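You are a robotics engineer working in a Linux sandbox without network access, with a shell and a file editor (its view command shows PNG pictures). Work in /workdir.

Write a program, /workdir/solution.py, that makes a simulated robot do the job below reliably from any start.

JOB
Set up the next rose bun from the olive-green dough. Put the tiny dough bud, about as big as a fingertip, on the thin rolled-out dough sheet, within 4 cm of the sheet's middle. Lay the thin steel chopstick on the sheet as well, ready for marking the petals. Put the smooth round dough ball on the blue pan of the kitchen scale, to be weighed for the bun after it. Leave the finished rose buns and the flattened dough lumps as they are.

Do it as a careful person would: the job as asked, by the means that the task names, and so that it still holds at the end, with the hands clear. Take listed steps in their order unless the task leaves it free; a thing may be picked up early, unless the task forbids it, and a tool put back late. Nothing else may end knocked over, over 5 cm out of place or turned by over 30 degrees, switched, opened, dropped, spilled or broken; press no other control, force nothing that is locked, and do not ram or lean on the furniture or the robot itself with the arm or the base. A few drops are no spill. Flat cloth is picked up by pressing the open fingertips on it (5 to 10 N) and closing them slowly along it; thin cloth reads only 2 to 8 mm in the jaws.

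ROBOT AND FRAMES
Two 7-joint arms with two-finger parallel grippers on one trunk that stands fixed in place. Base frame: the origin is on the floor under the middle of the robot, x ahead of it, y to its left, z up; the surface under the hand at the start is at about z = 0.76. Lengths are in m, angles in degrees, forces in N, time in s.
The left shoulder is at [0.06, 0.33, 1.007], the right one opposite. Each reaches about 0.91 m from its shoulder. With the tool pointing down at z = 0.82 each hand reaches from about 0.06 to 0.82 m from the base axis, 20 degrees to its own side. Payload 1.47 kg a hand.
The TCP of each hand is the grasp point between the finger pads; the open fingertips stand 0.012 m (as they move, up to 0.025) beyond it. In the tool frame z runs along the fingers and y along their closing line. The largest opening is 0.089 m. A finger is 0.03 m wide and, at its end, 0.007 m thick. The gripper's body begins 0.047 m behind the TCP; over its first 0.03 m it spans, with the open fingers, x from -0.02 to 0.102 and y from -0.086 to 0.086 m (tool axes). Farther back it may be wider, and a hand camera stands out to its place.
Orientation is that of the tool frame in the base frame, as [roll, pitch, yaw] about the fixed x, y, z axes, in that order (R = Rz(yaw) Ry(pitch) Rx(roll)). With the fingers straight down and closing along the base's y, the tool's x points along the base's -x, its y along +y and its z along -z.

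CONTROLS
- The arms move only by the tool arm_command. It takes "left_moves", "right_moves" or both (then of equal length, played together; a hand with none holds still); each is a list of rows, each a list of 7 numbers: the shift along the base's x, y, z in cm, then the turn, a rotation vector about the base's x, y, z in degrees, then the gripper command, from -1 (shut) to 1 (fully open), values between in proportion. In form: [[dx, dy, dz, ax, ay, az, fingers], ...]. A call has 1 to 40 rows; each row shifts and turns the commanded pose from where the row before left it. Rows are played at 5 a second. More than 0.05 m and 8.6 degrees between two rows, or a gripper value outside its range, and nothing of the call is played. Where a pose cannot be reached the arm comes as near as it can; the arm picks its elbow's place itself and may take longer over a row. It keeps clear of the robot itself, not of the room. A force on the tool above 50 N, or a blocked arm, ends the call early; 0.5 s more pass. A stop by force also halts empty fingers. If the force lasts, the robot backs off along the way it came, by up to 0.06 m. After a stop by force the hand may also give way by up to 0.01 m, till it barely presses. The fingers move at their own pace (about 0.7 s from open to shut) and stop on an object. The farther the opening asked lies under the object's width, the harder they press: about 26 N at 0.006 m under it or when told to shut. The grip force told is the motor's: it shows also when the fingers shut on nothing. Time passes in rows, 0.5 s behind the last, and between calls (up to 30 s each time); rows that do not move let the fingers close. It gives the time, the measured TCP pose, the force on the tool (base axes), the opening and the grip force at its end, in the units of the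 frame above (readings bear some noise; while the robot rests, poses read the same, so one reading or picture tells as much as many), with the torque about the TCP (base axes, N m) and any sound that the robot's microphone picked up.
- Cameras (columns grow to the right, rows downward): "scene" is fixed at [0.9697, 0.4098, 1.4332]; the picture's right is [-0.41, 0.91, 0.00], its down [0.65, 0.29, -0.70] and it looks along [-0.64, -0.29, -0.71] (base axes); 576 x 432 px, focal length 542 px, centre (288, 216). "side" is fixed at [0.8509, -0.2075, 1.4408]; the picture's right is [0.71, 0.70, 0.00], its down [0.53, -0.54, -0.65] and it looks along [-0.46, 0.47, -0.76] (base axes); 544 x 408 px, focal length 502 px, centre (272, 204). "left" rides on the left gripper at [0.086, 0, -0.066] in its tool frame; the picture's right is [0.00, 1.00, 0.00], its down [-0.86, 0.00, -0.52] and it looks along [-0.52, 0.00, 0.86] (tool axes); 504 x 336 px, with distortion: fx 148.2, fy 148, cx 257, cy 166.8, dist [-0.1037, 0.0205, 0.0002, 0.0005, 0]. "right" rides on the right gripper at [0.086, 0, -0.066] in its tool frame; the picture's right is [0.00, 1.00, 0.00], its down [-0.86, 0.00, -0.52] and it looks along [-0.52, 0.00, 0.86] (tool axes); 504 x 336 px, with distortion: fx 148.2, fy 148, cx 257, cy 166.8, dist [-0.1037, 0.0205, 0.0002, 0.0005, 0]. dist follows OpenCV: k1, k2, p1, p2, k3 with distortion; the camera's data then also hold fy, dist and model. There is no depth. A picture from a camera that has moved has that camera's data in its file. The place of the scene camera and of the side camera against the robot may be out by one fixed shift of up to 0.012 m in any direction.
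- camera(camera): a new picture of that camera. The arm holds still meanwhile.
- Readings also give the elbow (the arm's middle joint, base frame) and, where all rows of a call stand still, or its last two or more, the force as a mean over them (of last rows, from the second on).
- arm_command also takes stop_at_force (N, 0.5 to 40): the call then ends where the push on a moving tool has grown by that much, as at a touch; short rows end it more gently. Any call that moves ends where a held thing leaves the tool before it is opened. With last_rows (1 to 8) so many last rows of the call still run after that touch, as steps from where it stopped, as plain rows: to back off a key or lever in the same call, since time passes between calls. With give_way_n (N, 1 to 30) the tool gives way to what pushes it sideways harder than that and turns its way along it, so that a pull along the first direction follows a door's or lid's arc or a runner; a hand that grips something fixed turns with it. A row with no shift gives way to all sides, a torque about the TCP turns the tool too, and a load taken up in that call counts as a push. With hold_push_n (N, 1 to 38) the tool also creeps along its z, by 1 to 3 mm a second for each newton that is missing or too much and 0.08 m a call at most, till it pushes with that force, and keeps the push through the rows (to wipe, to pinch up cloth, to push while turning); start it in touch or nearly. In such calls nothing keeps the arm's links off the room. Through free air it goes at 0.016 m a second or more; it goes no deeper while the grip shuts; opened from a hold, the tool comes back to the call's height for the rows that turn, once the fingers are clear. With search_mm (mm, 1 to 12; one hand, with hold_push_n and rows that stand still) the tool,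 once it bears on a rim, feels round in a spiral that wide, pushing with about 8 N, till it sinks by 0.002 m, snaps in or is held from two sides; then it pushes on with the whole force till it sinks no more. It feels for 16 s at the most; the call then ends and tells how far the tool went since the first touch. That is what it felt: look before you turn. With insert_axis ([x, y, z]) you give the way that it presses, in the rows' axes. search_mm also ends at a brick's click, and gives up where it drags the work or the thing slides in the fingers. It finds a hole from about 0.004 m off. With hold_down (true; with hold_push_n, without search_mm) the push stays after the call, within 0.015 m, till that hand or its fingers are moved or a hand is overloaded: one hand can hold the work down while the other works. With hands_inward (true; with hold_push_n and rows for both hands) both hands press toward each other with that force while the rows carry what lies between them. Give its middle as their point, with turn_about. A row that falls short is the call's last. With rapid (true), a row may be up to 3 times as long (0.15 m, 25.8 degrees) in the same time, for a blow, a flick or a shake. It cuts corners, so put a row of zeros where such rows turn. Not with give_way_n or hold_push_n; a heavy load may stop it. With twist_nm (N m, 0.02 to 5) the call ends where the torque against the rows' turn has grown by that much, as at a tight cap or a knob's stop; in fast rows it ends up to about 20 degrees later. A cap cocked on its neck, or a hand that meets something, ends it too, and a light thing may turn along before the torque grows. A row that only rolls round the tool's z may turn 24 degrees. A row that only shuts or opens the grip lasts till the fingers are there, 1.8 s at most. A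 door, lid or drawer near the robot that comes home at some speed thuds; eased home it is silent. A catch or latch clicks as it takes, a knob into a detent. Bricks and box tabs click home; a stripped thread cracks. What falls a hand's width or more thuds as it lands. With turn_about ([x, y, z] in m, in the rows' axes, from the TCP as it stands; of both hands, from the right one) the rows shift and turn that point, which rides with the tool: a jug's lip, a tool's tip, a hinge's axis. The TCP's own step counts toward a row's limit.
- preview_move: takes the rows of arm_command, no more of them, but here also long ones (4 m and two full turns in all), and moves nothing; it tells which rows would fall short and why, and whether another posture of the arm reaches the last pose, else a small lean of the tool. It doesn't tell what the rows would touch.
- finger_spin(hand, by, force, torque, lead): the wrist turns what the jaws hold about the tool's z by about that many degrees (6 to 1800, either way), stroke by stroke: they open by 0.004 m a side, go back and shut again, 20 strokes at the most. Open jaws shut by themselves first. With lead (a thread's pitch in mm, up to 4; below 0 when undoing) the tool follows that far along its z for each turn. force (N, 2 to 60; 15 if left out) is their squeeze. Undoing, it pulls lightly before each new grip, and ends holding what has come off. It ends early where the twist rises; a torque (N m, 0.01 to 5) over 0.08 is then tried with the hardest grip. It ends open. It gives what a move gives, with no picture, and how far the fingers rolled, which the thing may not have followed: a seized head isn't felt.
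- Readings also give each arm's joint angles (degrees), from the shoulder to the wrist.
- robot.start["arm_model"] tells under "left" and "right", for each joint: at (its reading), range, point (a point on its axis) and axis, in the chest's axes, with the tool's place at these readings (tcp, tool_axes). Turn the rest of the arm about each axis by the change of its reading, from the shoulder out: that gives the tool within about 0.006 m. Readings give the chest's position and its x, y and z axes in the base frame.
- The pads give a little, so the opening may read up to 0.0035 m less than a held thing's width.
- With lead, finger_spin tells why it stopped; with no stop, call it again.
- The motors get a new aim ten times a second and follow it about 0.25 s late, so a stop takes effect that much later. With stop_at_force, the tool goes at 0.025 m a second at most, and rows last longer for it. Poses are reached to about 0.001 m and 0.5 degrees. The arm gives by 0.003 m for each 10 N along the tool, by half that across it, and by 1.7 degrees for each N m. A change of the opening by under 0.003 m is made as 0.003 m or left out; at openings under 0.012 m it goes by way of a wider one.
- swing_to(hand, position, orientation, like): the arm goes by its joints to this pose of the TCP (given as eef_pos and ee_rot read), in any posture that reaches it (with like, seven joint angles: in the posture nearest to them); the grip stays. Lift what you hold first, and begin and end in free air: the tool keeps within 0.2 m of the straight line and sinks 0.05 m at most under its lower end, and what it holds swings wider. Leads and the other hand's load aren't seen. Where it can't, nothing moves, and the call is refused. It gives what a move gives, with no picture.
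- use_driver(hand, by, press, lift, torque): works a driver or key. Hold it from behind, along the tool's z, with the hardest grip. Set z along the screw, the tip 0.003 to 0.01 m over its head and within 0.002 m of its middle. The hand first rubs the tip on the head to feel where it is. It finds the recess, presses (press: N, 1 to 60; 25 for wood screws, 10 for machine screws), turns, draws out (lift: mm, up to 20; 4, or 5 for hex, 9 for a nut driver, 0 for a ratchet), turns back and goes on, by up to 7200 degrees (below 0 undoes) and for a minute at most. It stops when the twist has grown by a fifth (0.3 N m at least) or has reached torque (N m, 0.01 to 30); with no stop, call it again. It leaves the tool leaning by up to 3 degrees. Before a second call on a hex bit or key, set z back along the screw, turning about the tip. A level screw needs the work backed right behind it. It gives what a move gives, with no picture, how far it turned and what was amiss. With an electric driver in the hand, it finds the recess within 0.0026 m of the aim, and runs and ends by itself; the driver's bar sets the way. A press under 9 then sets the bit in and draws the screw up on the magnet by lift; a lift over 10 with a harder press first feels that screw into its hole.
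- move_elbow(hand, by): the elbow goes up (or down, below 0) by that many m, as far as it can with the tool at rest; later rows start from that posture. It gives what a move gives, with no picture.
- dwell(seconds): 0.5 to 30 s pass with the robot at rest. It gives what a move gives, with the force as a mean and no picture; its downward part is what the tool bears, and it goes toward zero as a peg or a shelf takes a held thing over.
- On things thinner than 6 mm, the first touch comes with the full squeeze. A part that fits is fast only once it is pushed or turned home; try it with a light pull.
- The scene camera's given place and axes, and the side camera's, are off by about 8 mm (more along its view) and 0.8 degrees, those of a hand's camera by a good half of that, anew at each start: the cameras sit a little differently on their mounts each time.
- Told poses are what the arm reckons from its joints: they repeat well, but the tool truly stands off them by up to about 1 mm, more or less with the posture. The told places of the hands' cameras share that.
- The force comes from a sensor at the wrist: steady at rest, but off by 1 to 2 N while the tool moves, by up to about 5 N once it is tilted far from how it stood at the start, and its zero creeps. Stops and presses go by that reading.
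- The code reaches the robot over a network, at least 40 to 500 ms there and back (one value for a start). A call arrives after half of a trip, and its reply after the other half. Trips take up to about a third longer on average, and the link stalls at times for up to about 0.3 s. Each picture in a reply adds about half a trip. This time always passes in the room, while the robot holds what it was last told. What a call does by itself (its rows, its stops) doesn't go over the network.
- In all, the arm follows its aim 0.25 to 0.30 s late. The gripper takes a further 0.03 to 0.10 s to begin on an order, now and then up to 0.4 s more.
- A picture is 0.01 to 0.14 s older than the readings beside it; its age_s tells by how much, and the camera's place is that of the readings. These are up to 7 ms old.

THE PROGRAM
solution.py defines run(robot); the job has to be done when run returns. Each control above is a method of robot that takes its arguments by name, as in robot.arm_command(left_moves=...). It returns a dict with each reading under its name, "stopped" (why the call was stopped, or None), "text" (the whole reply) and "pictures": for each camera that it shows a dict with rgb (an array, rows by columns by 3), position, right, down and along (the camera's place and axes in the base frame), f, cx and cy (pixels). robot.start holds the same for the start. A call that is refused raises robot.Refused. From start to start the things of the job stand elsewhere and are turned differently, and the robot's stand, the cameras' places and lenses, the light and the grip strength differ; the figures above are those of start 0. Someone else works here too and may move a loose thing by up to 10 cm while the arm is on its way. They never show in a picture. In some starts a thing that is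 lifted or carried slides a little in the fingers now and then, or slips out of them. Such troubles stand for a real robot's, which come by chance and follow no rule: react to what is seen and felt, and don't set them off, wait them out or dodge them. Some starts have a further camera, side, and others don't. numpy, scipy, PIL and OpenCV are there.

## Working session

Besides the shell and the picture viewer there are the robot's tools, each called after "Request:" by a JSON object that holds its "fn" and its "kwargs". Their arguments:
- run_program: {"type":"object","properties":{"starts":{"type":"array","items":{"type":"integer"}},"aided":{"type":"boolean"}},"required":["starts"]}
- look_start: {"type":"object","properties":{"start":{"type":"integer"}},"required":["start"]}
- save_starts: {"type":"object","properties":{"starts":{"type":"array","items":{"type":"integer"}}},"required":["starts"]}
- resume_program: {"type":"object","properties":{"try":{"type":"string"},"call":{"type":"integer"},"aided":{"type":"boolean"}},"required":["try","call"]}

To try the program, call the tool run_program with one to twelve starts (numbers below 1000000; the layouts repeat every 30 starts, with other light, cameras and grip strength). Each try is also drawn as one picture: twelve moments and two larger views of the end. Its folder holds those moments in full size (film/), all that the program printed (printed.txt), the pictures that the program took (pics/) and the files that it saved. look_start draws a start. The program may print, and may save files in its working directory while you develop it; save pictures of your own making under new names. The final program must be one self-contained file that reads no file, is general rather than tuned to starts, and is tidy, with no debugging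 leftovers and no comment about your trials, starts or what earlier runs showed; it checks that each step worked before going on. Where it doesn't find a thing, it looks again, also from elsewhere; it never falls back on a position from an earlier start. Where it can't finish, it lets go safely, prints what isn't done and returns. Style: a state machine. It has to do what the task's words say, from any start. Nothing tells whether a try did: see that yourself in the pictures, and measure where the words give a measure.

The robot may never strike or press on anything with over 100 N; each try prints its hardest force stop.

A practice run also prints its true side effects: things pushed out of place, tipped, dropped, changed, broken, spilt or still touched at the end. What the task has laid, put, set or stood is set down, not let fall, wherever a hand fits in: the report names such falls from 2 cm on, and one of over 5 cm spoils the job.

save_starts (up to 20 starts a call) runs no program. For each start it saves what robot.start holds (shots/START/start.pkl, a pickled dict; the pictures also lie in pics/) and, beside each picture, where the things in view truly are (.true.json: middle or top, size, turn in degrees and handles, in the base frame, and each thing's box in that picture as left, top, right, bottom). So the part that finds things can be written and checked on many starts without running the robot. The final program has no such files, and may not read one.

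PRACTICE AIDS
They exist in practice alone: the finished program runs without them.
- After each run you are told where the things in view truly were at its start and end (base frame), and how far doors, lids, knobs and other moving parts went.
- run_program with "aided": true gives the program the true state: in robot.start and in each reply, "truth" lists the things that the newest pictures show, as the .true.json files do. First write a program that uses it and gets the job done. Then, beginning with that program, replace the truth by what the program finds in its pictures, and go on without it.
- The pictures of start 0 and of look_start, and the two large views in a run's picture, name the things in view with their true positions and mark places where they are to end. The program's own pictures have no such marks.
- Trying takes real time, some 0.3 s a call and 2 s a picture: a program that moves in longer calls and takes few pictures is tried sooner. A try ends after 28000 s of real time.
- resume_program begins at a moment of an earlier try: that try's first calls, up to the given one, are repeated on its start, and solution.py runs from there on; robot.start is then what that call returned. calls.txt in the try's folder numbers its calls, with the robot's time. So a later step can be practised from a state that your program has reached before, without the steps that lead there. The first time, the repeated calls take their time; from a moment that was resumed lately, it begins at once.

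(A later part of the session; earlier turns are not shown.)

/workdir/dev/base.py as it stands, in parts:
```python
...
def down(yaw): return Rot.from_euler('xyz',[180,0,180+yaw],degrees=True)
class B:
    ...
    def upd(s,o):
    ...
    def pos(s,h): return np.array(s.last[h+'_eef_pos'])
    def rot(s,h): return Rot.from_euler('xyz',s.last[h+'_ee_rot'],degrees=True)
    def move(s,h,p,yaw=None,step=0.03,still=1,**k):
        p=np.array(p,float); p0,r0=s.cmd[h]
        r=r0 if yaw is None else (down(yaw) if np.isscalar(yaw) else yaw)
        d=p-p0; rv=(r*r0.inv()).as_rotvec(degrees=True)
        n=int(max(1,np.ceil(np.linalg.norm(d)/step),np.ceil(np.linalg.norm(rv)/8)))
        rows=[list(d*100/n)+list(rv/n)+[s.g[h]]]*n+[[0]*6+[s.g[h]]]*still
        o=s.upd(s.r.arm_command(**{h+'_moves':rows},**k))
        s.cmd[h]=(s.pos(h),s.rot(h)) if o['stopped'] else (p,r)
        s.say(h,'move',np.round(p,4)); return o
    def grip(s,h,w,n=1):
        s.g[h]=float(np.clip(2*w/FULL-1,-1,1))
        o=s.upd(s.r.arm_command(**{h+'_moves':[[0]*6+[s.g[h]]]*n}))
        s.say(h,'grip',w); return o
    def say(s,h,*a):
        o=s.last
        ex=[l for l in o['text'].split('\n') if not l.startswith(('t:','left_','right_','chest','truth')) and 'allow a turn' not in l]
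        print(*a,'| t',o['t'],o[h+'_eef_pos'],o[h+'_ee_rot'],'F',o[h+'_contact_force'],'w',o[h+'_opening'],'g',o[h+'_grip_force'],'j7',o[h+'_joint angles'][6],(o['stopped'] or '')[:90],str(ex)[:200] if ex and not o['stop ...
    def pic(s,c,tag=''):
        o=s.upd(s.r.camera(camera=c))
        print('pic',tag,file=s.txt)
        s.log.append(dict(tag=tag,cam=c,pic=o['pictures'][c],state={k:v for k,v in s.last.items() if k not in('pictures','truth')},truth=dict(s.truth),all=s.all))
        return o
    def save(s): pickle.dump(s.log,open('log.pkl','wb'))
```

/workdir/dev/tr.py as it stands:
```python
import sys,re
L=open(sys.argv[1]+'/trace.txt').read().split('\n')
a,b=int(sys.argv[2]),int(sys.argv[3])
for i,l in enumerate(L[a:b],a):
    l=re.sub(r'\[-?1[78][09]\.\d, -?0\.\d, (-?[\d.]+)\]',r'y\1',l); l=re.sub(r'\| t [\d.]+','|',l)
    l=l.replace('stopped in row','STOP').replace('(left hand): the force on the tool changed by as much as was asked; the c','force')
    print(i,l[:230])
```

View /workdir/dev/show.png

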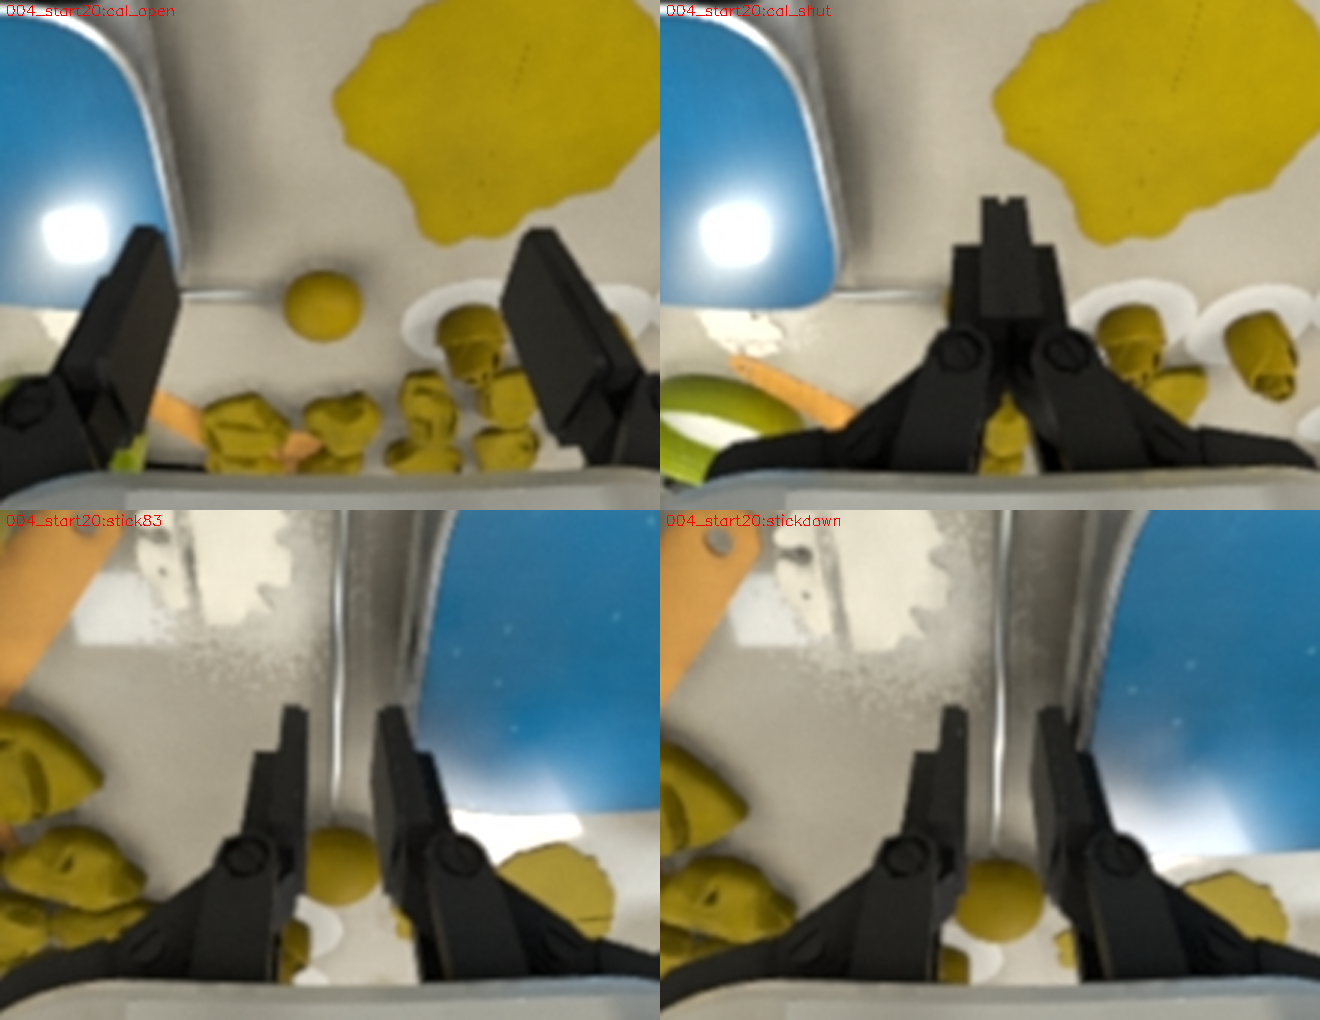

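```bash
cd /workdir; python3 - <<'E'
s=open('dev/base.py').read()
s=s.replace("""        s.cmd[h]=(s.pos(h),s.rot(h)) if o['stopped'] else (p,r)
""","""        if 'out of reach' in o['text']: s.cmd[h]=(s.pos(h),s.rot(h))
        elif o['stopped']:
            f=np.clip((s.pos(h)-p0)@d/max(d@d,1e-9),0,1); s.cmd[h]=(p0+f*d,Rot.from_rotvec(rv*f,degrees=True)*r0)
        else: s.cmd[h]=(p,r)
""").replace("'j7',o[h+'_joint angles'][6]","'j',[round(x) for x in o[h+'_joint angles']]")
open('dev/base.py','w').write(s)
E
cat dev/base.py > solution.py; cat >> solution.py <<'E'
def run(robot):
    b=B(robot); h='left'; Y=180
    T=lambda n:np.array(b.truth[n]['centre'])
    P=lambda:np.array(b.truth["scale's pan"]['top'])
    sh=T('dough sheet'); m=(sh+P())/2
    b.move('right',[0.30,-0.32,1.10],0)
    p=[0.45,0.2,1.0]
    o=b.upd(robot.swing_to(hand=h,position=p,orientation=[180,0,0],like=[20,-20,0,120,0,75,20])); b.say(h,'swing'); b.cmd[h]=(np.array(p),down(180))
    for q in ([0.70,0.0,0.785],[0.72,0.0,0.785],[0.70,0.0,0.88],[0.68,-0.05,0.785],[0.74,0.1,0.785],[0.76,0.1,0.785],[0.28,0.1,0.785],[0.33,-0.1,0.785]):
        r=robot.preview_move(left_moves=[list((np.array(q)-p)*100)+[0,0,0,1]]); print(q,r['text'][:250],[k for k in r],file=b.txt)
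    b.move(h,[m[0]-0.03,m[1]+0.02,0.92],Y,still=2); b.pic(h,'over')
    b.move(h,[m[0]+0.11,m[1]-0.04,0.92],Y,still=2); b.pic(h,'over2')
    b.move(h,[m[0]+0.11,m[1]+0.08,0.92],Y,still=2); b.pic(h,'over3')
    b.move(h,[sh[0]+0.05,sh[1],0.86],Y,still=2); b.pic(h,'cal_open')
    b.grip(h,0.06,3); b.pic(h,'cal_60')
    b.grip(h,0.03,2)
    def approach(name,yawf,zs,tag,off=lambda:np.zeros(3)):
        for z in zs:
            for k in range(3):
                c=T(name); g=c+off(); b.move(h,[g[0],g[1],z],yawf(),still=2); b.pic(h,f'{tag}{int(z*100)}')
                if np.linalg.norm(T(name)-c)<0.004: break
                b.move(h,b.cmd[h][0]*[1,1,0]+[0,0,0.86])
        return T(name)+off()
    for a in range(3):
        b.grip(h,0.03,2)
        c=approach('dough bud',lambda:Y,(0.87,0.815),'bud')
        b.move(h,[c[0],c[1],0.791],Y,still=0)
        b.move(h,[c[0],c[1],0.780],Y,step=0.002,stop_at_force=2.5,still=0)
        z0=b.pos(h)[2]
        b.move(h,[c[0],c[1],z0+0.0015],Y)
        for w in (0.018,0.015,0.012): b.grip(h,w,2)
        o=b.move(h,[c[0],c[1],z0+0.017],Y,step=0.01); b.pic(h,'budlift')
        if T('dough bud')[2]<0.772: b.move(h,[c[0],c[1],0.86],Y); continue
        sh=T('dough sheet')
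        o=b.move(h,[sh[0]-0.014,sh[1],z0+0.017],Y,step=0.02); b.pic(h,'budover')
        if T('dough bud')[2]<0.772: b.move(h,b.cmd[h][0]+[0,0,0.06],Y); b.pic(h,'budlost'); continue
        b.move(h,[sh[0]-0.014,sh[1],z0+0.0035],Y,step=0.003,stop_at_force=2)
        b.grip(h,0.015,4); b.grip(h,0.018,4); b.grip(h,0.024,2)
        b.move(h,b.cmd[h][0]+[0,0,0.03],Y,step=0.01); b.pic(h,'budput1')
        b.move(h,b.cmd[h][0]+[-0.02,0,0.05],Y,still=2); b.pic(h,'budput2')
        print('bud',b.truth['dough bud'],file=b.txt)
        break
    yw=lambda:(b.truth['steel chopstick']['yaw']-180)%180+180
    def off():
        c=T('steel chopstick'); a=np.radians(b.truth['steel chopstick']['yaw']%180); d=np.array([np.cos(a),np.sin(a),0])
        for s in np.arange(0,0.07,0.005):
            q=c+s*d-P()
            if (q[0]>0.108 or q[1]>0.088) and np.hypot(*((c+s*d)[:2]-[0.06,0.33]))<0.70: break
        return s*d
    for a in range(3):
        b.grip(h,0.016,2)
        c=T('steel chopstick')
        b.move(h,[c[0]-0.05,c[1],0.88],Y,still=2); b.pic(h,'stick_y0')
        c=approach('steel chopstick',yw,(0.87,0.825),'stick',off); of=off()
        b.move(h,[c[0],c[1],0.791],yw(),still=0,step=0.004,stop_at_force=4)
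        b.move(h,[c[0],c[1],0.780],yw(),step=0.002,stop_at_force=2.5,still=0)
        z0=b.pos(h)[2]
        b.move(h,[c[0],c[1],z0+0.0007]); b.pic(h,'stickdown')
        b.grip(h,0.0,2)
        b.move(h,[c[0],c[1],z0+0.045],step=0.01,still=3); b.pic(h,'sticklift'); print(b.truth['steel chopstick'],file=b.txt)
        if T('steel chopstick')[2]<0.78: b.move(h,[c[0],c[1],0.87]); continue
        sh=T('dough sheet'); bud=T('dough bud')
        x=max(sh[0]+0.008,bud[0]+0.028); y=sh[1]+np.linalg.norm(of)
        b.move(h,[x,y,z0+0.045],270,step=0.02); b.pic(h,'stickover'); print(b.truth['steel chopstick'],file=b.txt)
        if T('steel chopstick')[2]<0.78: b.move(h,b.cmd[h][0]+[0,0,0.04]); b.pic(h,'sticklost'); continue
        b.move(h,[x,y,z0+0.01],step=0.01,still=0)
        b.move(h,[x,y,z0],step=0.002,stop_at_force=2,still=0)
        b.grip(h,0.016,2)
        b.move(h,b.cmd[h][0]+[0,0,0.03],step=0.01); b.pic(h,'stickput1')
        b.move(h,[sh[0]-0.03,sh[1],0.88],Y,still=2); b.pic(h,'stickput2')
        break
    for a in range(3):
        b.grip(h,0.058,2)
        c=approach('dough ball',lambda:Y,(0.88,0.83),'ball')
        b.move(h,[c[0],c[1],0.788],Y,step=0.004,stop_at_force=4)
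        for w in (0.047,0.044,0.041,0.038): b.grip(h,w,2)
        b.move(h,[c[0],c[1],0.832],step=0.01); b.pic(h,'balllift')
        if T('dough ball')[2]<0.79: b.move(h,[c[0],c[1],0.87]); continue
        p=P(); o=b.move(h,[p[0],p[1],0.832],step=0.02); b.pic(h,'ballover')
        if o['stopped'] or T('dough ball')[2]<0.812: b.move(h,b.cmd[h][0]+[0,0,0.05]); b.pic(h,'balllost'); continue
        b.move(h,[p[0],p[1],0.821],step=0.002,stop_at_force=2,still=0)
        b.grip(h,0.06,2)
        b.move(h,b.cmd[h][0]+[0,0,0.07],step=0.015); b.pic(h,'ballput')
        break
    b.move(h,[m[0]-0.03,m[1]+0.02,0.92],Y,still=2); b.pic(h,'final'); b.pic('scene','final')
    for n in('dough bud','dough ball','steel chopstick'): print(b.truth[n],file=b.txt)
    b.save(); b.txt.close()
E
```

```text
(no output)
```

Request:
{"fn": "run_program", "kwargs": {"starts": [6,7,12,20,26,29], "aided": true}}

```text
start 6: the program ran to its end; ended at 110 s after 88 calls; force stops 0; side effects: none; picture: runs/005_start6/film.png
truly, at the start (base frame, m): dough bud middle [0.34, 0.08, 0.765]; dough sheet middle [0.431, 0.178, 0.761], its own corners [[0.382, 0.229, 0.761], [0.394, 0.119, 0.761], [0.499, 0.152, 0.761], [0.467, 0.241, 0.761]], 100% lying open; steel chopstick middle [0.55, -0.029, 0.763], turned -93.0 degrees; dough ball middle [0.54, 0.1, 0.774]; scale's pan top [0.447, -0.033, 0.795], turned -89.0 degrees; scale's TARE key middle [0.357, -0.061, 0.781], slid to -0.0 (shut 0.0, open 0.002); scale's ON key middle [0.359, -0.086, 0.781], slid to -0.0 (shut 0.0, open 0.002); kitchen scale middle [0.42, -0.037, 0.777], turned -90.0 degrees; fresh rose bun middle [0.415, 0.352, 0.77]; paper liner middle [0.411, 0.356, 0.76], its own corners [[0.382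, 0.385, 0.76], [0.382, 0.327, 0.76], [0.44, 0.328, 0.76], [0.441, 0.386, 0.76]], 100% lying open; fresh rose bun middle [0.49, 0.348, 0.771]; paper liner middle [0.493, 0.347, 0.76], its own corners [[0.463, 0.376, 0.76], [0.465, 0.318, 0.76], [0.522, 0.318, 0.761], [0.521, 0.375, 0.76]], 100% lying open; fresh rose bun middle [0.395, 0.424, 0.771]; fresh rose bun middle [0.551, 0.349, 0.772]; fresh rose bun middle [0.573, 0.187, 0.772]; fresh rose bun middle [0.585, 0.273, 0.773]
truly, at the end (base frame, m): dough bud middle [0.41, 0.188, 0.769]; dough sheet middle [0.431, 0.178, 0.761], its own corners [[0.38, 0.228, 0.761], [0.394, 0.119, 0.761], [0.499, 0.152, 0.761], [0.468, 0.241, 0.761]], 100% lying open; steel chopstick middle [0.44, 0.178, 0.765], turned -90.0 degrees; dough ball middle [0.448, -0.032, 0.809]; scale's pan top [0.447, -0.033, 0.795], turned -89.0 degrees; kitchen scale middle [0.42, -0.037, 0.777], turned -90.0 degrees; scale's TARE key middle [0.357, -0.061, 0.781], slid to -0.0 (shut 0.0, open 0.002); scale's ON key middle [0.359, -0.086, 0.781], slid to -0.0 (shut 0.0, open 0.002); fresh rose bun middle [0.573, 0.187, 0.772]; paper liner middle [0.573, 0.19, 0.76], its own corners [[0.543, 0.22, 0.76], [0.544, 0.161, 0.76], [0.602, 0.161, 0.76], [0.602, 0.219, 0.76]], 100% lying open; fresh rose bun middle [0.585, 0.273, 0.773]; paper liner middle [0.581, 0.271, 0.76], its own corners [[0.551, 0.301, 0.76], [0.552, 0.242, 0.76], [0.61, 0.242, 0.76], [0.609, 0.3, 0.76]], 100% lying open; fresh rose bun middle [0.415, 0.352, 0.77]; fresh rose bun middle [0.49, 0.348, 0.771]; paper liner middle [0.411, 0.356, 0.76], its own corners [[0.382, 0.385, 0.76], [0.382, 0.327, 0.76], [0.44, 0.328, 0.76], [0.441, 0.386, 0.76]], 100% lying open; dough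 piece middle [0.679, 0.117, 0.768]
truly, parts that move: scale's TARE key slides from 0 (shut) to 2 (open) mm: -0 at the start, -0 to -0 on the way, -0 at the end; scale's ON key slides from 0 (shut) to 2 (open) mm: -0 at the start, -0 to -0 on the way, -0 at the end

start 7: the program ran to its end; ended at 140 s after 103 calls; force stops 0; side effects: none; picture: runs/005_start7/film.png
truly, at the start (base frame, m): dough bud middle [0.39, 0.08, 0.765]; dough sheet middle [0.481, 0.178, 0.761], its own corners [[0.432, 0.229, 0.761], [0.444, 0.119, 0.761], [0.549, 0.152, 0.761], [0.517, 0.241, 0.761]], 100% lying open; steel chopstick middle [0.571, 0.211, 0.763], turned -88.0 degrees; dough ball middle [0.59, 0.1, 0.774]; scale's pan top [0.497, -0.033, 0.795], turned -89.0 degrees; kitchen scale middle [0.47, -0.037, 0.777], turned -90.0 degrees; fresh rose bun middle [0.445, 0.424, 0.771]; scale's TARE key middle [0.407, -0.061, 0.781], slid to -0.0 (shut 0.0, open 0.002); fresh rose bun middle [0.526, 0.422, 0.771]; fresh rose bun middle [0.465, 0.352, 0.77]; scale's ON key middle [0.409, -0.086, 0.781], slid to -0.0 (shut 0.0, open 0.002); fresh rose bun middle [0.54, 0.348, 0.771]; paper liner middle [0.448, 0.422, 0.76], its own corners [[0.418, 0.452, 0.76], [0.419, 0.394, 0.76], [0.477, 0.393, 0.76], [0.476, 0.451, 0.76]], 100% lying open; paper liner middle [0.525, 0.418, 0.76], its own corners [[0.497, 0.447, 0.76], [0.495, 0.388, 0.76], [0.554, 0.389, 0.76], [0.554, 0.447, 0.76]], 100% lying open; paper liner middle [0.461, 0.356, 0.76], its own corners [[0.432, 0.385, 0.76], [0.432, 0.327, 0.76], [0.49, 0.328, 0.76], [0.491, 0.386, 0.76]], 100% lying open; paper liner middle [0.543, 0.347, 0.76], its own corners [[0.513, 0.376, 0.76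], [0.515, 0.318, 0.76], [0.572, 0.318, 0.761], [0.571, 0.375, 0.76]], 100% lying open
truly, at the end (base frame, m): dough bud middle [0.464, 0.19, 0.768]; dough sheet middle [0.481, 0.178, 0.761], its own corners [[0.432, 0.229, 0.761], [0.444, 0.119, 0.761], [0.549, 0.152, 0.761], [0.517, 0.241, 0.761]], 100% lying open; steel chopstick middle [0.493, 0.178, 0.765], turned -90.0 degrees; dough ball middle [0.497, -0.033, 0.809]; scale's pan top [0.497, -0.033, 0.795], turned -89.0 degrees; kitchen scale middle [0.47, -0.037, 0.777], turned -90.0 degrees; scale's TARE key middle [0.407, -0.061, 0.781], slid to -0.0 (shut 0.0, open 0.002); scale's ON key middle [0.409, -0.086, 0.781], slid to -0.0 (shut 0.0, open 0.002); fresh rose bun middle [0.624, 0.187, 0.772]; paper liner middle [0.623, 0.19, 0.76], its own corners [[0.594, 0.219, 0.76], [0.594, 0.161, 0.76], [0.652, 0.161, 0.76], [0.652, 0.219, 0.76]], 100% lying open; fresh rose bun middle [0.635, 0.273, 0.773]; paper liner middle [0.631, 0.271, 0.76], its own corners [[0.601, 0.301, 0.76], [0.602, 0.242, 0.76], [0.66, 0.242, 0.76], [0.659, 0.3, 0.76]], 100% lying open; fresh rose bun middle [0.465, 0.352, 0.77]; fresh rose bun middle [0.54, 0.348, 0.771]; paper liner middle [0.461, 0.356, 0.76], its own corners [[0.432, 0.385, 0.76], [0.432, 0.327, 0.76], [0.49, 0.328, 0.76], [0.491, 0.386, 0.76]], 100% lying open; dough crumb middle [0.627, -0.114, 0.762], turned -90.0 degrees
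truly, parts that move: scale's TARE key slides from 0 (shut) to 2 (open) mm: -0 at the start, -0 to -0 on the way, -0 at the end; scale's ON key slides from 0 (shut) to 2 (open) mm: -0 at the start, -0 to -0 on the way, -0 at the end

start 12: the program ran to its end; ended at 122 s after 88 calls; force stops 0; side effects: none; picture: runs/005_start12/film.png
truly, at the start (base frame, m): dough bud middle [0.44, 0.08, 0.765]; dough sheet middle [0.531, 0.178, 0.761], its own corners [[0.482, 0.229, 0.761], [0.494, 0.119, 0.761], [0.599, 0.152, 0.761], [0.567, 0.241, 0.761]], 100% lying open; steel chopstick middle [0.7, 0.017, 0.763], turned -97.0 degrees; dough ball middle [0.64, 0.1, 0.774]; scale's pan top [0.547, -0.033, 0.795], turned -89.0 degrees; scale's TARE key middle [0.457, -0.061, 0.781], slid to -0.0 (shut 0.0, open 0.002); scale's ON key middle [0.459, -0.086, 0.781], slid to -0.0 (shut 0.0, open 0.002); kitchen scale middle [0.52, -0.037, 0.777], turned -90.0 degrees; fresh rose bun middle [0.515, 0.352, 0.77]; paper liner middle [0.511, 0.356, 0.76], its own corners [[0.482, 0.385, 0.76], [0.482, 0.327, 0.76], [0.54, 0.328, 0.76], [0.541, 0.386, 0.76]], 100% lying open; fresh rose bun middle [0.495, 0.424, 0.771]; paper liner middle [0.498, 0.422, 0.76], its own corners [[0.468, 0.452, 0.76], [0.469, 0.394, 0.76], [0.527, 0.393, 0.76], [0.526, 0.451, 0.76]], 100% lying open; fresh rose bun middle [0.59, 0.348, 0.771]; fresh rose bun middle [0.576, 0.422, 0.771]; paper liner middle [0.593, 0.347, 0.76], its own corners [[0.563, 0.376, 0.76], [0.565, 0.318, 0.76], [0.622, 0.318, 0.761], [0.621, 0.375, 0.76]], 100% lying open; paper liner middle [0.575, 0.418, 0.76], its own corners [[0.547, 0.447, 0.76], [0.545, 0.388, 0.76], [0.604, 0.389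, 0.76], [0.604, 0.447, 0.76]], 100% lying open
truly, at the end (base frame, m): dough bud middle [0.509, 0.187, 0.769]; dough sheet middle [0.531, 0.178, 0.761], its own corners [[0.482, 0.229, 0.761], [0.494, 0.119, 0.761], [0.599, 0.152, 0.761], [0.567, 0.241, 0.761]], 100% lying open; steel chopstick middle [0.538, 0.177, 0.765], turned -90.0 degrees; dough ball middle [0.547, -0.032, 0.809]; scale's pan top [0.547, -0.033, 0.795], turned -89.0 degrees; kitchen scale middle [0.52, -0.037, 0.777], turned -90.0 degrees; scale's TARE key middle [0.457, -0.061, 0.781], slid to -0.0 (shut 0.0, open 0.002); scale's ON key middle [0.459, -0.086, 0.781], slid to -0.0 (shut 0.0, open 0.002); fresh rose bun middle [0.673, 0.187, 0.772]; paper liner middle [0.673, 0.19, 0.76], its own corners [[0.643, 0.22, 0.76], [0.644, 0.161, 0.76], [0.702, 0.161, 0.76], [0.702, 0.219, 0.76]], 100% lying open; fresh rose bun middle [0.685, 0.273, 0.773]; paper liner middle [0.681, 0.271, 0.76], its own corners [[0.651, 0.301, 0.76], [0.652, 0.242, 0.76], [0.71, 0.242, 0.76], [0.709, 0.3, 0.76]], 100% lying open; fresh rose bun middle [0.515, 0.352, 0.77]; fresh rose bun middle [0.59, 0.348, 0.771]; paper liner middle [0.511, 0.356, 0.76], its own corners [[0.482, 0.385, 0.76], [0.482, 0.327, 0.76], [0.54, 0.328, 0.76], [0.541, 0.386, 0.76]], 100% lying open; dough piece middle [0.779, 0.117, 0.768]
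truly, parts that move: scale's TARE key slides from 0 (shut) to 2 (open) mm: -0 at the start, -0 to -0 on the way, -0 at the end; scale's ON key slides from 0 (shut) to 2 (open) mm: -0 at the start, -0 to -0 on the way, -0 at the end

start 20: the program ran to its end; ended at 151 s after 118 calls; force stops 0; side effects: none; picture: runs/005_start20/film.png
truly, at the start (base frame, m): dough bud middle [0.39, 0.08, 0.765]; dough sheet middle [0.481, 0.178, 0.761], its own corners [[0.432, 0.229, 0.761], [0.444, 0.119, 0.761], [0.549, 0.152, 0.761], [0.517, 0.241, 0.761]], 100% lying open; steel chopstick middle [0.593, -0.01, 0.763], turned 90.0 degrees; dough ball middle [0.59, 0.1, 0.774]; scale's pan top [0.497, -0.033, 0.795], turned -89.0 degrees; kitchen scale middle [0.47, -0.037, 0.777], turned -90.0 degrees; scale's ON key middle [0.409, -0.086, 0.781], slid to -0.0 (shut 0.0, open 0.002); scale's TARE key middle [0.407, -0.061, 0.781], slid to -0.0 (shut 0.0, open 0.002); dough crumb middle [0.627, -0.114, 0.762], turned -90.0 degrees; fresh rose bun middle [0.465, 0.352, 0.77]; paper liner middle [0.747, -0.097, 0.764], its own corners [[0.71, -0.06, 0.764], [0.711, -0.134, 0.764], [0.783, -0.133, 0.764], [0.783, -0.061, 0.764]], 100% lying open; paper liner middle [0.461, 0.356, 0.76], its own corners [[0.432, 0.385, 0.76], [0.432, 0.327, 0.76], [0.49, 0.328, 0.76], [0.491, 0.386, 0.76]], 100% lying open; paper liner middle [0.749, -0.1, 0.764], its own corners [[0.71, -0.061, 0.764], [0.709, -0.141, 0.764], [0.788, -0.14, 0.764], [0.788, -0.061, 0.764]], 100% lying open; jar lid middle [0.752, -0.1, 0.775], turned -90.0 degrees; paper liner middle [0.755, -0.1, 0.765], its own corners [[0.726, -0.071, 0.765], [0.726, -0.129, 0.765], [0.785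, -0.13, 0.765], [0.785, -0.071, 0.765]], 100% lying open; paper liner middle [0.761, -0.102, 0.765], its own corners [[0.732, -0.074, 0.765], [0.732, -0.131, 0.765], [0.79, -0.131, 0.765], [0.791, -0.073, 0.765]], 100% lying open
truly, at the end (base frame, m): dough bud middle [0.467, 0.179, 0.768]; dough sheet middle [0.48, 0.178, 0.761], its own corners [[0.43, 0.229, 0.761], [0.444, 0.119, 0.761], [0.549, 0.152, 0.761], [0.516, 0.241, 0.761]], 100% lying open; steel chopstick middle [0.495, 0.179, 0.765], turned 90.0 degrees; dough ball middle [0.497, -0.032, 0.809]; scale's pan top [0.497, -0.033, 0.795], turned -89.0 degrees; kitchen scale middle [0.47, -0.037, 0.777], turned -90.0 degrees; scale's TARE key middle [0.407, -0.061, 0.781], slid to -0.0 (shut 0.0, open 0.002); scale's ON key middle [0.409, -0.086, 0.781], slid to -0.0 (shut 0.0, open 0.002); fresh rose bun middle [0.623, 0.187, 0.772]; paper liner middle [0.623, 0.19, 0.76], its own corners [[0.593, 0.22, 0.76], [0.594, 0.161, 0.76], [0.652, 0.161, 0.76], [0.652, 0.219, 0.76]], 100% lying open; fresh rose bun middle [0.635, 0.273, 0.773]; paper liner middle [0.631, 0.271, 0.76], its own corners [[0.601, 0.301, 0.76], [0.602, 0.242, 0.76], [0.66, 0.242, 0.76], [0.659, 0.3, 0.76]], 100% lying open; fresh rose bun middle [0.465, 0.352, 0.77]; fresh rose bun middle [0.54, 0.348, 0.771]; paper liner middle [0.461, 0.356, 0.76], its own corners [[0.432, 0.385, 0.76], [0.432, 0.327, 0.76], [0.49, 0.328, 0.76], [0.491, 0.386, 0.76]], 100% lying open; dough crumb middle [0.627, -0.114, 0.762], turned -90.0 degrees
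truly, parts that move: scale's ON key slides from 0 (shut) to 2 (open) mm: -0 at the start, -0 to -0 on the way, -0 at the end; scale's TARE key slides from 0 (shut) to 2 (open) mm: -0 at the start, -0 to -0 on the way, -0 at the end

start 26: the program ran to its end; ended at 112 s after 88 calls; force stops 0; side effects: none; picture: runs/005_start26/film.png
truly, at the start (base frame, m): dough bud middle [0.44, 0.08, 0.765]; dough sheet middle [0.531, 0.178, 0.761], its own corners [[0.482, 0.229, 0.761], [0.494, 0.119, 0.761], [0.599, 0.152, 0.761], [0.567, 0.241, 0.761]], 100% lying open; steel chopstick middle [0.693, 0.048, 0.763], turned -90.0 degrees; dough ball middle [0.64, 0.1, 0.774]; scale's pan top [0.547, -0.033, 0.795], turned -89.0 degrees; fresh rose bun middle [0.515, 0.352, 0.77]; fresh rose bun middle [0.495, 0.424, 0.771]; scale's ON key middle [0.459, -0.086, 0.781], slid to -0.0 (shut 0.0, open 0.002); paper liner middle [0.511, 0.356, 0.76], its own corners [[0.482, 0.385, 0.76], [0.482, 0.327, 0.76], [0.54, 0.328, 0.76], [0.541, 0.386, 0.76]], 100% lying open; paper liner middle [0.498, 0.422, 0.76], its own corners [[0.468, 0.452, 0.76], [0.469, 0.394, 0.76], [0.527, 0.393, 0.76], [0.526, 0.451, 0.76]], 100% lying open; scale's TARE key middle [0.457, -0.061, 0.781], slid to -0.0 (shut 0.0, open 0.002); fresh rose bun middle [0.576, 0.422, 0.771]; fresh rose bun middle [0.59, 0.348, 0.771]; paper liner middle [0.575, 0.418, 0.76], its own corners [[0.547, 0.447, 0.76], [0.545, 0.388, 0.76], [0.604, 0.389, 0.76], [0.604, 0.447, 0.76]], 100% lying open; paper liner middle [0.593, 0.347, 0.76], its own corners [[0.563, 0.376, 0.76], [0.565, 0.318, 0.76], [0.622, 0.318, 0.761], [0.621, 0.375, 0.76]], 100% lying open; kitchen scale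 middle [0.52, -0.037, 0.777], turned -90.0 degrees
truly, at the end (base frame, m): dough bud middle [0.503, 0.167, 0.768]; dough sheet middle [0.531, 0.178, 0.761], its own corners [[0.482, 0.229, 0.761], [0.494, 0.119, 0.761], [0.599, 0.152, 0.761], [0.567, 0.241, 0.761]], 100% lying open; steel chopstick middle [0.54, 0.178, 0.765], turned -90.0 degrees; dough ball middle [0.548, -0.033, 0.809]; scale's pan top [0.547, -0.033, 0.795], turned -89.0 degrees; kitchen scale middle [0.52, -0.037, 0.777], turned -90.0 degrees; scale's TARE key middle [0.457, -0.061, 0.781], slid to -0.0 (shut 0.0, open 0.002); scale's ON key middle [0.459, -0.086, 0.781], slid to -0.0 (shut 0.0, open 0.002); fresh rose bun middle [0.673, 0.187, 0.772]; paper liner middle [0.673, 0.19, 0.76], its own corners [[0.643, 0.22, 0.76], [0.644, 0.161, 0.76], [0.702, 0.161, 0.76], [0.702, 0.219, 0.76]], 100% lying open; fresh rose bun middle [0.685, 0.273, 0.773]; paper liner middle [0.681, 0.271, 0.76], its own corners [[0.651, 0.301, 0.76], [0.652, 0.242, 0.76], [0.71, 0.242, 0.76], [0.709, 0.3, 0.76]], 100% lying open; fresh rose bun middle [0.515, 0.352, 0.77]; fresh rose bun middle [0.59, 0.348, 0.771]; dough crumb middle [0.677, -0.114, 0.762], turned -90.0 degrees; paper liner middle [0.511, 0.356, 0.76], its own corners [[0.482, 0.385, 0.76], [0.482, 0.327, 0.76], [0.54, 0.328, 0.76], [0.541, 0.386, 0.76]], 100% lying open
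truly, parts that move: scale's ON key slides from 0 (shut) to 2 (open) mm: -0 at the start, -0 to -0 on the way, -0 at the end; scale's TARE key slides from 0 (shut) to 2 (open) mm: -0 at the start, -0 to -0 on the way, -0 at the end

start 29: the program ran to its end; ended at 97 s after 88 calls; force stops 0; side effects: none; picture: runs/005_start29/film.png
truly, at the start (base frame, m): dough bud middle [0.34, 0.08, 0.765]; dough sheet middle [0.431, 0.178, 0.761], its own corners [[0.382, 0.229, 0.761], [0.394, 0.119, 0.761], [0.499, 0.152, 0.761], [0.467, 0.241, 0.761]], 100% lying open; steel chopstick middle [0.584, 0.063, 0.763], turned -93.0 degrees; dough ball middle [0.54, 0.1, 0.774]; scale's pan top [0.447, -0.033, 0.795], turned -89.0 degrees; fresh rose bun middle [0.476, 0.422, 0.771]; fresh rose bun middle [0.395, 0.424, 0.771]; paper liner middle [0.475, 0.418, 0.76], its own corners [[0.447, 0.447, 0.76], [0.445, 0.388, 0.76], [0.504, 0.389, 0.76], [0.504, 0.447, 0.76]], 100% lying open; paper liner middle [0.398, 0.422, 0.76], its own corners [[0.368, 0.452, 0.76], [0.369, 0.394, 0.76], [0.427, 0.393, 0.76], [0.426, 0.451, 0.76]], 100% lying open; fresh rose bun middle [0.558, 0.424, 0.771]; fresh rose bun middle [0.49, 0.348, 0.771]; fresh rose bun middle [0.415, 0.352, 0.77]; paper liner middle [0.556, 0.416, 0.76], its own corners [[0.527, 0.445, 0.76], [0.527, 0.387, 0.76], [0.585, 0.387, 0.76], [0.585, 0.444, 0.76]], 100% lying open; paper liner middle [0.411, 0.356, 0.76], its own corners [[0.382, 0.385, 0.76], [0.382, 0.327, 0.76], [0.44, 0.328, 0.76], [0.441, 0.386, 0.76]], 100% lying open; paper liner middle [0.493, 0.347, 0.76], its own corners [[0.463, 0.376, 0.76], [0.465, 0.318, 0.76], [0.522, 0.318, 0.761], [0.521, 0.375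, 0.76]], 100% lying open; fresh rose bun middle [0.551, 0.349, 0.772]
truly, at the end (base frame, m): dough bud middle [0.413, 0.192, 0.769]; dough sheet middle [0.431, 0.178, 0.761], its own corners [[0.382, 0.229, 0.761], [0.394, 0.119, 0.761], [0.499, 0.152, 0.761], [0.467, 0.241, 0.761]], 100% lying open; steel chopstick middle [0.441, 0.177, 0.765], turned -90.0 degrees; dough ball middle [0.448, -0.034, 0.809]; scale's pan top [0.447, -0.033, 0.795], turned -89.0 degrees; kitchen scale middle [0.42, -0.037, 0.777], turned -90.0 degrees; scale's TARE key middle [0.357, -0.061, 0.781], slid to -0.0 (shut 0.0, open 0.002); scale's ON key middle [0.359, -0.086, 0.781], slid to -0.0 (shut 0.0, open 0.002); fresh rose bun middle [0.573, 0.187, 0.772]; paper liner middle [0.573, 0.19, 0.76], its own corners [[0.543, 0.22, 0.76], [0.544, 0.161, 0.76], [0.602, 0.161, 0.76], [0.602, 0.219, 0.76]], 100% lying open; fresh rose bun middle [0.585, 0.273, 0.773]; paper liner middle [0.581, 0.271, 0.76], its own corners [[0.551, 0.301, 0.76], [0.552, 0.242, 0.76], [0.61, 0.242, 0.76], [0.609, 0.3, 0.76]], 100% lying open; fresh rose bun middle [0.415, 0.352, 0.77]; fresh rose bun middle [0.49, 0.348, 0.771]; paper liner middle [0.411, 0.356, 0.76], its own corners [[0.382, 0.385, 0.76], [0.382, 0.327, 0.76], [0.44, 0.328, 0.76], [0.441, 0.386, 0.76]], 100% lying open; dough crumb middle [0.577, -0.114, 0.762], turned -90.0 degrees
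truly, parts that move: scale's TARE key slides from 0 (shut) to 2 (open) mm: -0 at the start, -0 to -0 on the way, -0 at the end; scale's ON key slides from 0 (shut) to 2 (open) mm: -0 at the start, -0 to -0 on the way, -0 at the end
```

```bash
cd /workdir; sed -n 2,10p runs/005_start26/trace.txt | cut -c1-260; grep -h "TRUTH\|^pic [a-z]*lost" runs/005_start7/trace.txt | cut -c9-100; echo; grep -h "TRUTH\|^pic [a-z]*lost" runs/005_start20/trace.txt | cut -c9-100;  grep -h "^{'name': 'dough ball" runs/005_start{6,26}/trace.txt; grep -n -B4 -A4 "pic sticklift" runs/005_start6/trace.txt | cut -c1-190
```

```text
swing | t 6.0 [0.4502, 0.2004, 1.0] [-179.9, 0.0, -0.3] F [0.1, 0.1, -0.4] w 0.0888 g 0.1 j [22, -12, -4, 124, -1, 68, 19]  
[0.7, 0.0, 0.785] every row is in reach ['stopped', 'text', 'every row is in reach', 'truth', 'pictures']
[0.72, 0.0, 0.785] left hand would fall short: row 1 (row 1: the arm is stretched; short by 0.016 m and 0.0 degrees; no clear posture reaches the last pose from here; it does with the tool turned by [0.0, -30.0, 0.0] degrees about the base axes) ['stopped', 't
[0.7, 0.0, 0.88] left hand would fall short: row 1 (row 1: the arm is stretched; short by 0.007 m and 0.0 degrees; no clear posture reaches the last pose from here; it does with the tool turned by [0.0, -15.0, 0.0] degrees about the base axes) ['stopped', 'tex
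[0.68, -0.05, 0.785] every row is in reach ['stopped', 'text', 'every row is in reach', 'truth', 'pictures']
[0.74, 0.1, 0.785] every row is in reach ['stopped', 'text', 'every row is in reach', 'truth', 'pictures']
[0.76, 0.1, 0.785] left hand would fall short: row 1 (row 1: the arm is stretched; short by 0.015 m and 0.0 degrees; no clear posture reaches the last pose from here; it does with the tool turned by [0.0, -15.0, 0.0] degrees about the base axes) ['stopped', 't
[0.28, 0.1, 0.785] every row is in reach ['stopped', 'text', 'every row is in reach', 'truth', 'pictures']
[0.33, -0.1, 0.785] every row is in reach ['stopped', 'text', 'every row is in reach', 'truth', 'pictures']
 dough bud [0.39, 0.08, 0.766] -> [0.39, 0.08, 0.782] None
 dough bud [0.39, 0.08, 0.782] -> [0.468, 0.179, 0.782] None
 dough bud [0.468, 0.178, 0.782] -> [0.468, 0.179, 0.768] None
 dough bud [0.466, 0.184, 0.768] -> [0.464, 0.19, 0.768] None
 steel chopstick [0.571, 0.211, 0.763] -> [0.584, 0.212, 0.763] -85.0
 steel chopstick [0.585, 0.212, 0.764] -> [0.584, 0.212, 0.808] -85.0
 steel chopstick [0.584, 0.212, 0.808] -> [0.492, 0.178, 0.808] -90.0
 steel chopstick [0.492, 0.178, 0.808] -> [0.492, 0.178, 0.772] -90.0
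 steel chopstick [0.492, 0.178, 0.772] -> [0.493, 0.178, 0.765] -90.0
 dough ball [0.59, 0.101, 0.774] -> [0.59, 0.101, 0.817] None
 dough ball [0.59, 0.101, 0.817] -> [0.497, -0.033, 0.816] None
 dough ball [0.497, -0.033, 0.816] -> [0.497, -0.033, 0.809] None

 dough bud [0.391, 0.08, 0.766] -> [0.39, 0.081, 0.781] None
 dough bud [0.39, 0.081, 0.781] -> [0.468, 0.179, 0.781] None
 dough bud [0.468, 0.178, 0.781] -> [0.467, 0.179, 0.768] None
 steel chopstick [0.594, -0.01, 0.763] -> [0.598, -0.011, 0.763] 91.0
 steel chopstick [0.596, -0.011, 0.763] -> [0.596, -0.01, 0.807] 91.0
 steel chopstick [0.596, -0.01, 0.807] -> [0.495, 0.178, 0.807] 90.0
 steel chopstick [0.495, 0.178, 0.807] -> [0.495, 0.179, 0.772] 90.0
 steel chopstick [0.495, 0.179, 0.772] -> [0.495, 0.179, 0.765] 90.0
 dough ball [0.59, 0.101, 0.774] -> [0.59, 0.101, 0.817] None
 dough ball [0.59, 0.101, 0.816] -> [0.497, -0.032, 0.816] None
 dough ball [0.497, -0.032, 0.816] -> [0.497, -0.032, 0.808] None
{'name': 'dough ball', 'centre': [0.448, -0.032, 0.809], 'corners': [[0.463, -0.047, 0.809], [0.463, -0.017, 0.809], [0.432, -0.017, 0.809], [0.432, -0.047, 0.809]], 'top_z': 0.825}
{'name': 'dough ball', 'centre': [0.548, -0.033, 0.809], 'corners': [[0.564, -0.048, 0.809], [0.564, -0.018, 0.809], [0.533, -0.018, 0.809], [0.532, -0.048, 0.809]], 'top_z': 0.825}
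60-pic stickdown
61-grip 0.0 | t 65.8 [0.5543, 0.0415, 0.7862] [-179.8, 0.0, 86.8] F [0.5, -0.4, 0.3] w 0.0057 g 24.7 j [34, 33, -5, 103, 4, 44, 115]  
62-   TRUTH steel chopstick [0.551, -0.029, 0.763] -> [0.55, -0.029, 0.808] -93.0
63-move [0.5537 0.0409 0.8301] | t 68.1 [0.5537, 0.0415, 0.8303] [-179.8, 0.0, 86.8] F [0.3, -0.2, -0.1] w 0.0057 g 24.8 j [35, 28, -5, 102, 3, 50, 115]  
64:pic sticklift
65-{'name': 'steel chopstick', 'centre': [0.55, -0.029, 0.807], 'size': [0.171, 0.006, 0.006], 'yaw': -93.0, 'tilt': 8, 'foot_top_z': [0.804, 0.811]}
66-   TRUTH steel chopstick [0.55, -0.029, 0.807] -> [0.439, 0.178, 0.807] -90.0
67-move [0.439  0.248  0.8301] | t 71.7 [0.4383, 0.2494, 0.83] [-179.9, 0.0, 90.0] F [0.7, -0.5, 0.1] w 0.0057 g 25.6 j [25, -2, -13, 145, -1, 38, 103]  
68-pic stickover
```

```bash
cd /workdir; sed -i 's/ j \[.*\] / /' /dev/null; f(){ python3 dev/tr.py $1 $2 $3 | sed 's/ j \[[^]]*\]//' | cut -c1-170; }; f runs/005_start7 50 84; echo; f runs/005_start20 50 82
```

```text
50 move [0.521 0.211 0.88 ] | [0.5208, 0.2116, 0.8801] y-0.1 F [0.3, 0.2, 0.0] w 0.016 g 0.0  
51 pic stick_y0
52 move [0.571 0.211 0.87 ] | [0.5714, 0.2113, 0.8705] y91.8 F [0.3, 0.1, 0.0] w 0.016 g 0.0  
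53 pic stick87
54 move [0.571 0.211 0.825] | [0.571, 0.212, 0.8255] y91.8 F [0.5, 0.0, 0.0] w 0.016 g 0.0  
55 pic stick82
56 move [0.571 0.211 0.791] | [0.5715, 0.2115, 0.7906] y91.8 F [0.4, 0.1, 0.4] w 0.016 g 0.1  
57 move [0.571 0.211 0.78 ] | [0.5723, 0.2112, 0.7862] y91.8 F [0.2, 0.0, 0.7] w 0.016 g 0.1 STOP 5 force 
58 move [0.571  0.211  0.7869] | [0.5712, 0.2107, 0.7873] y91.8 F [0.2, 0.1, 0.0] w 0.016 g 0.0  
59 pic stickdown
60    TRUTH steel chopstick [0.571, 0.211, 0.763] -> [0.584, 0.212, 0.763] -85.0
61 grip 0.0 | [0.5712, 0.2107, 0.7872] y92.3 F [0.3, 0.1, 0.1] w 0.0 g 22.5  
62 move [0.571  0.211  0.8312] | [0.5714, 0.2111, 0.8311] y92.3 F [0.4, 0.1, 0.0] w 0.0 g 22.4  
63 pic sticklift
64 {'name': 'steel chopstick', 'centre': [0.584, 0.212, 0.763], 'size': [0.171, 0.006, 0.006], 'yaw': -85.0, 'tilt': 88, 'foot_top_z': [0.76, 0.766]}
65 move [0.571 0.211 0.87 ] | [0.5713, 0.2112, 0.8701] y92.3 F [0.4, 0.3, -0.1] w 0.0 g 22.2  
66 grip 0.016 | [0.5713, 0.2113, 0.8699] y92.1 F [0.4, 0.2, -0.2] w 0.016 g 0.1  
67 move [0.534 0.212 0.88 ] | [0.5343, 0.2125, 0.8801] y0.1 F [0.2, 0.2, 0.0] w 0.016 g 0.1  
68 pic stick_y0
69 move [0.584 0.212 0.87 ] | [0.5842, 0.2126, 0.8698] y95.1 F [0.3, 0.1, -0.4] w 0.016 g 0.1  
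70 pic stick87
71 move [0.584 0.212 0.825] | [0.5843, 0.2123, 0.8252] y95.1 F [0.4, 0.1, 0.0] w 0.016 g 0.2  
72 pic stick82
73 move [0.584 0.212 0.791] | [0.5848, 0.2125, 0.7904] y95.1 F [0.3, -0.2, 0.0] w 0.016 g 0.1  
74 move [0.584 0.212 0.78 ] | [0.5851, 0.2125, 0.7863] y95.1 F [0.1, 0.1, 0.5] w 0.016 g 0.0 STOP 5 force 
75 move [0.584 0.212 0.787] | [0.5851, 0.2125, 0.7863] y95.1 F [0.1, -0.1, 0.3] w 0.016 g 0.1  
76 pic stickdown
77 grip 0.0 | [0.5853, 0.2124, 0.7873] y95.1 F [0.4, -0.2, 0.1] w 0.0056 g 27.0  
78    TRUTH steel chopstick [0.585, 0.212, 0.764] -> [0.584, 0.212, 0.808] -85.0
79 move [0.584  0.212  0.8313] | [0.5842, 0.2128, 0.8315] y95.1 F [0.5, 0.2, -0.2] w 0.0056 g 26.6  
80 pic sticklift
81 {'name': 'steel chopstick', 'centre': [0.584, 0.212, 0.808], 'size': [0.171, 0.006, 0.006], 'yaw': -85.0, 'tilt': 82, 'foot_top_z': [0.804, 0.811]}
82    TRUTH steel chopstick [0.584, 0.212, 0.808] -> [0.492, 0.178, 0.808] -90.0
83 move [0.492  0.178  0.8313] | [0.4921, 0.1784, 0.8318] y90.2 F [0.4, 0.0, -0.2] w 0.0056 g 26.7  

50 pic stick_y0
51 move [0.593 0.06  0.87 ] | [0.5933, 0.0596, 0.8701] y90.0 F [0.0, 0.1, 0.2] w 0.0159 g 0.0  
52 pic stick87
53 move [0.593 0.06  0.825] | [0.5931, 0.0603, 0.8251] y89.9 F [0.1, 0.3, 0.1] w 0.0159 g 0.0  
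54 pic stick82
55 move [0.593 0.06  0.791] | [0.5934, 0.0598, 0.7907] y89.9 F [0.2, 0.3, 0.3] w 0.0159 g 0.0  
56 move [0.593 0.06  0.78 ] | [0.5937, 0.0597, 0.7856] y89.9 F [-0.3, 0.5, 0.9] w 0.0159 g 0.0 STOP 5 force 
57 move [0.593  0.06   0.7863] | [0.5929, 0.0604, 0.7866] y89.9 F [0.0, 0.0, 0.2] w 0.0159 g 0.1  
58 pic stickdown
59 grip 0.0 | [0.5942, 0.0596, 0.7887] y89.9 F [0.3, 0.5, 3.5] w 0.0 g 22.1  
60 move [0.593  0.06   0.8306] | [0.5929, 0.0604, 0.8043] y89.9 F [0.1, 0.2, 0.2] w 0.0 g 22.1 STOP 3 (left hand): the held thing left the tool; the commanded pose is now
61 pic sticklift
62 {'name': 'steel chopstick', 'centre': [0.594, -0.01, 0.763], 'size': [0.171, 0.006, 0.006], 'yaw': 90.0, 'tilt': 6, 'foot_top_z': [0.76, 0.766]}
63 move [0.593 0.06  0.87 ] | [0.5932, 0.0602, 0.8707] y89.9 F [0.1, 0.2, 0.2] w 0.0 g 23.0  
64 grip 0.016 | [0.5928, 0.06, 0.87] y89.9 F [0.2, 0.1, 0.3] w 0.0159 g 0.1  
65 move [ 0.544 -0.01   0.88 ] | [0.5439, -0.0092, 0.8799] y0.1 F [0.0, 0.3, 0.2] w 0.0159 g 0.0  
66 pic stick_y0
67 move [0.594 0.06  0.87 ] | [0.5947, 0.0603, 0.8695] y89.9 F [-0.1, 0.2, 0.2] w 0.0159 g 0.0  
68 pic stick87
69 move [0.594 0.06  0.825] | [0.5941, 0.0602, 0.8251] y89.8 F [0.0, 0.2, 0.2] w 0.0159 g 0.0  
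70 pic stick82
71 move [0.594 0.06  0.791] | [0.5938, 0.06, 0.7904] y89.8 F [0.0, 0.4, 0.4] w 0.0159 g 0.1  
72 move [0.594 0.06  0.78 ] | [0.5943, 0.06, 0.7858] y89.8 F [0.0, 0.2, 0.8] w 0.0159 g 0.0 STOP 5 force 
73 move [0.594  0.06   0.7865] | [0.5942, 0.0602, 0.7866] y89.8 F [0.0, 0.2, 0.4] w 0.0159 g 0.2  
74 pic stickdown
75    TRUTH steel chopstick [0.594, -0.01, 0.763] -> [0.598, -0.011, 0.763] 91.0
76 grip 0.0 | [0.5945, 0.0597, 0.7887] y89.8 F [0.0, 0.0, 3.8] w 0.0 g 22.4  
77 move [0.594  0.06   0.8308] | [0.594, 0.0611, 0.8309] y89.8 F [-0.1, 0.2, 0.3] w 0.0 g 23.6  
78 pic sticklift
79 {'name': 'steel chopstick', 'centre': [0.596, -0.011, 0.763], 'size': [0.171, 0.006, 0.006], 'yaw': 91.0, 'tilt': 28, 'foot_top_z': [0.759, 0.767]}
80 move [0.594 0.06  0.87 ] | [0.5945, 0.0608, 0.8703] y89.8 F [-0.1, 0.2, 0.2] w 0.0 g 22.6  
81 grip 0.016 | [0.5938, 0.0605, 0.8701] y89.8 F [0.0, 0.0, 0.2] w 0.0159 g 0.0  sed: couldn't edit /dev/null: not a regular file
```

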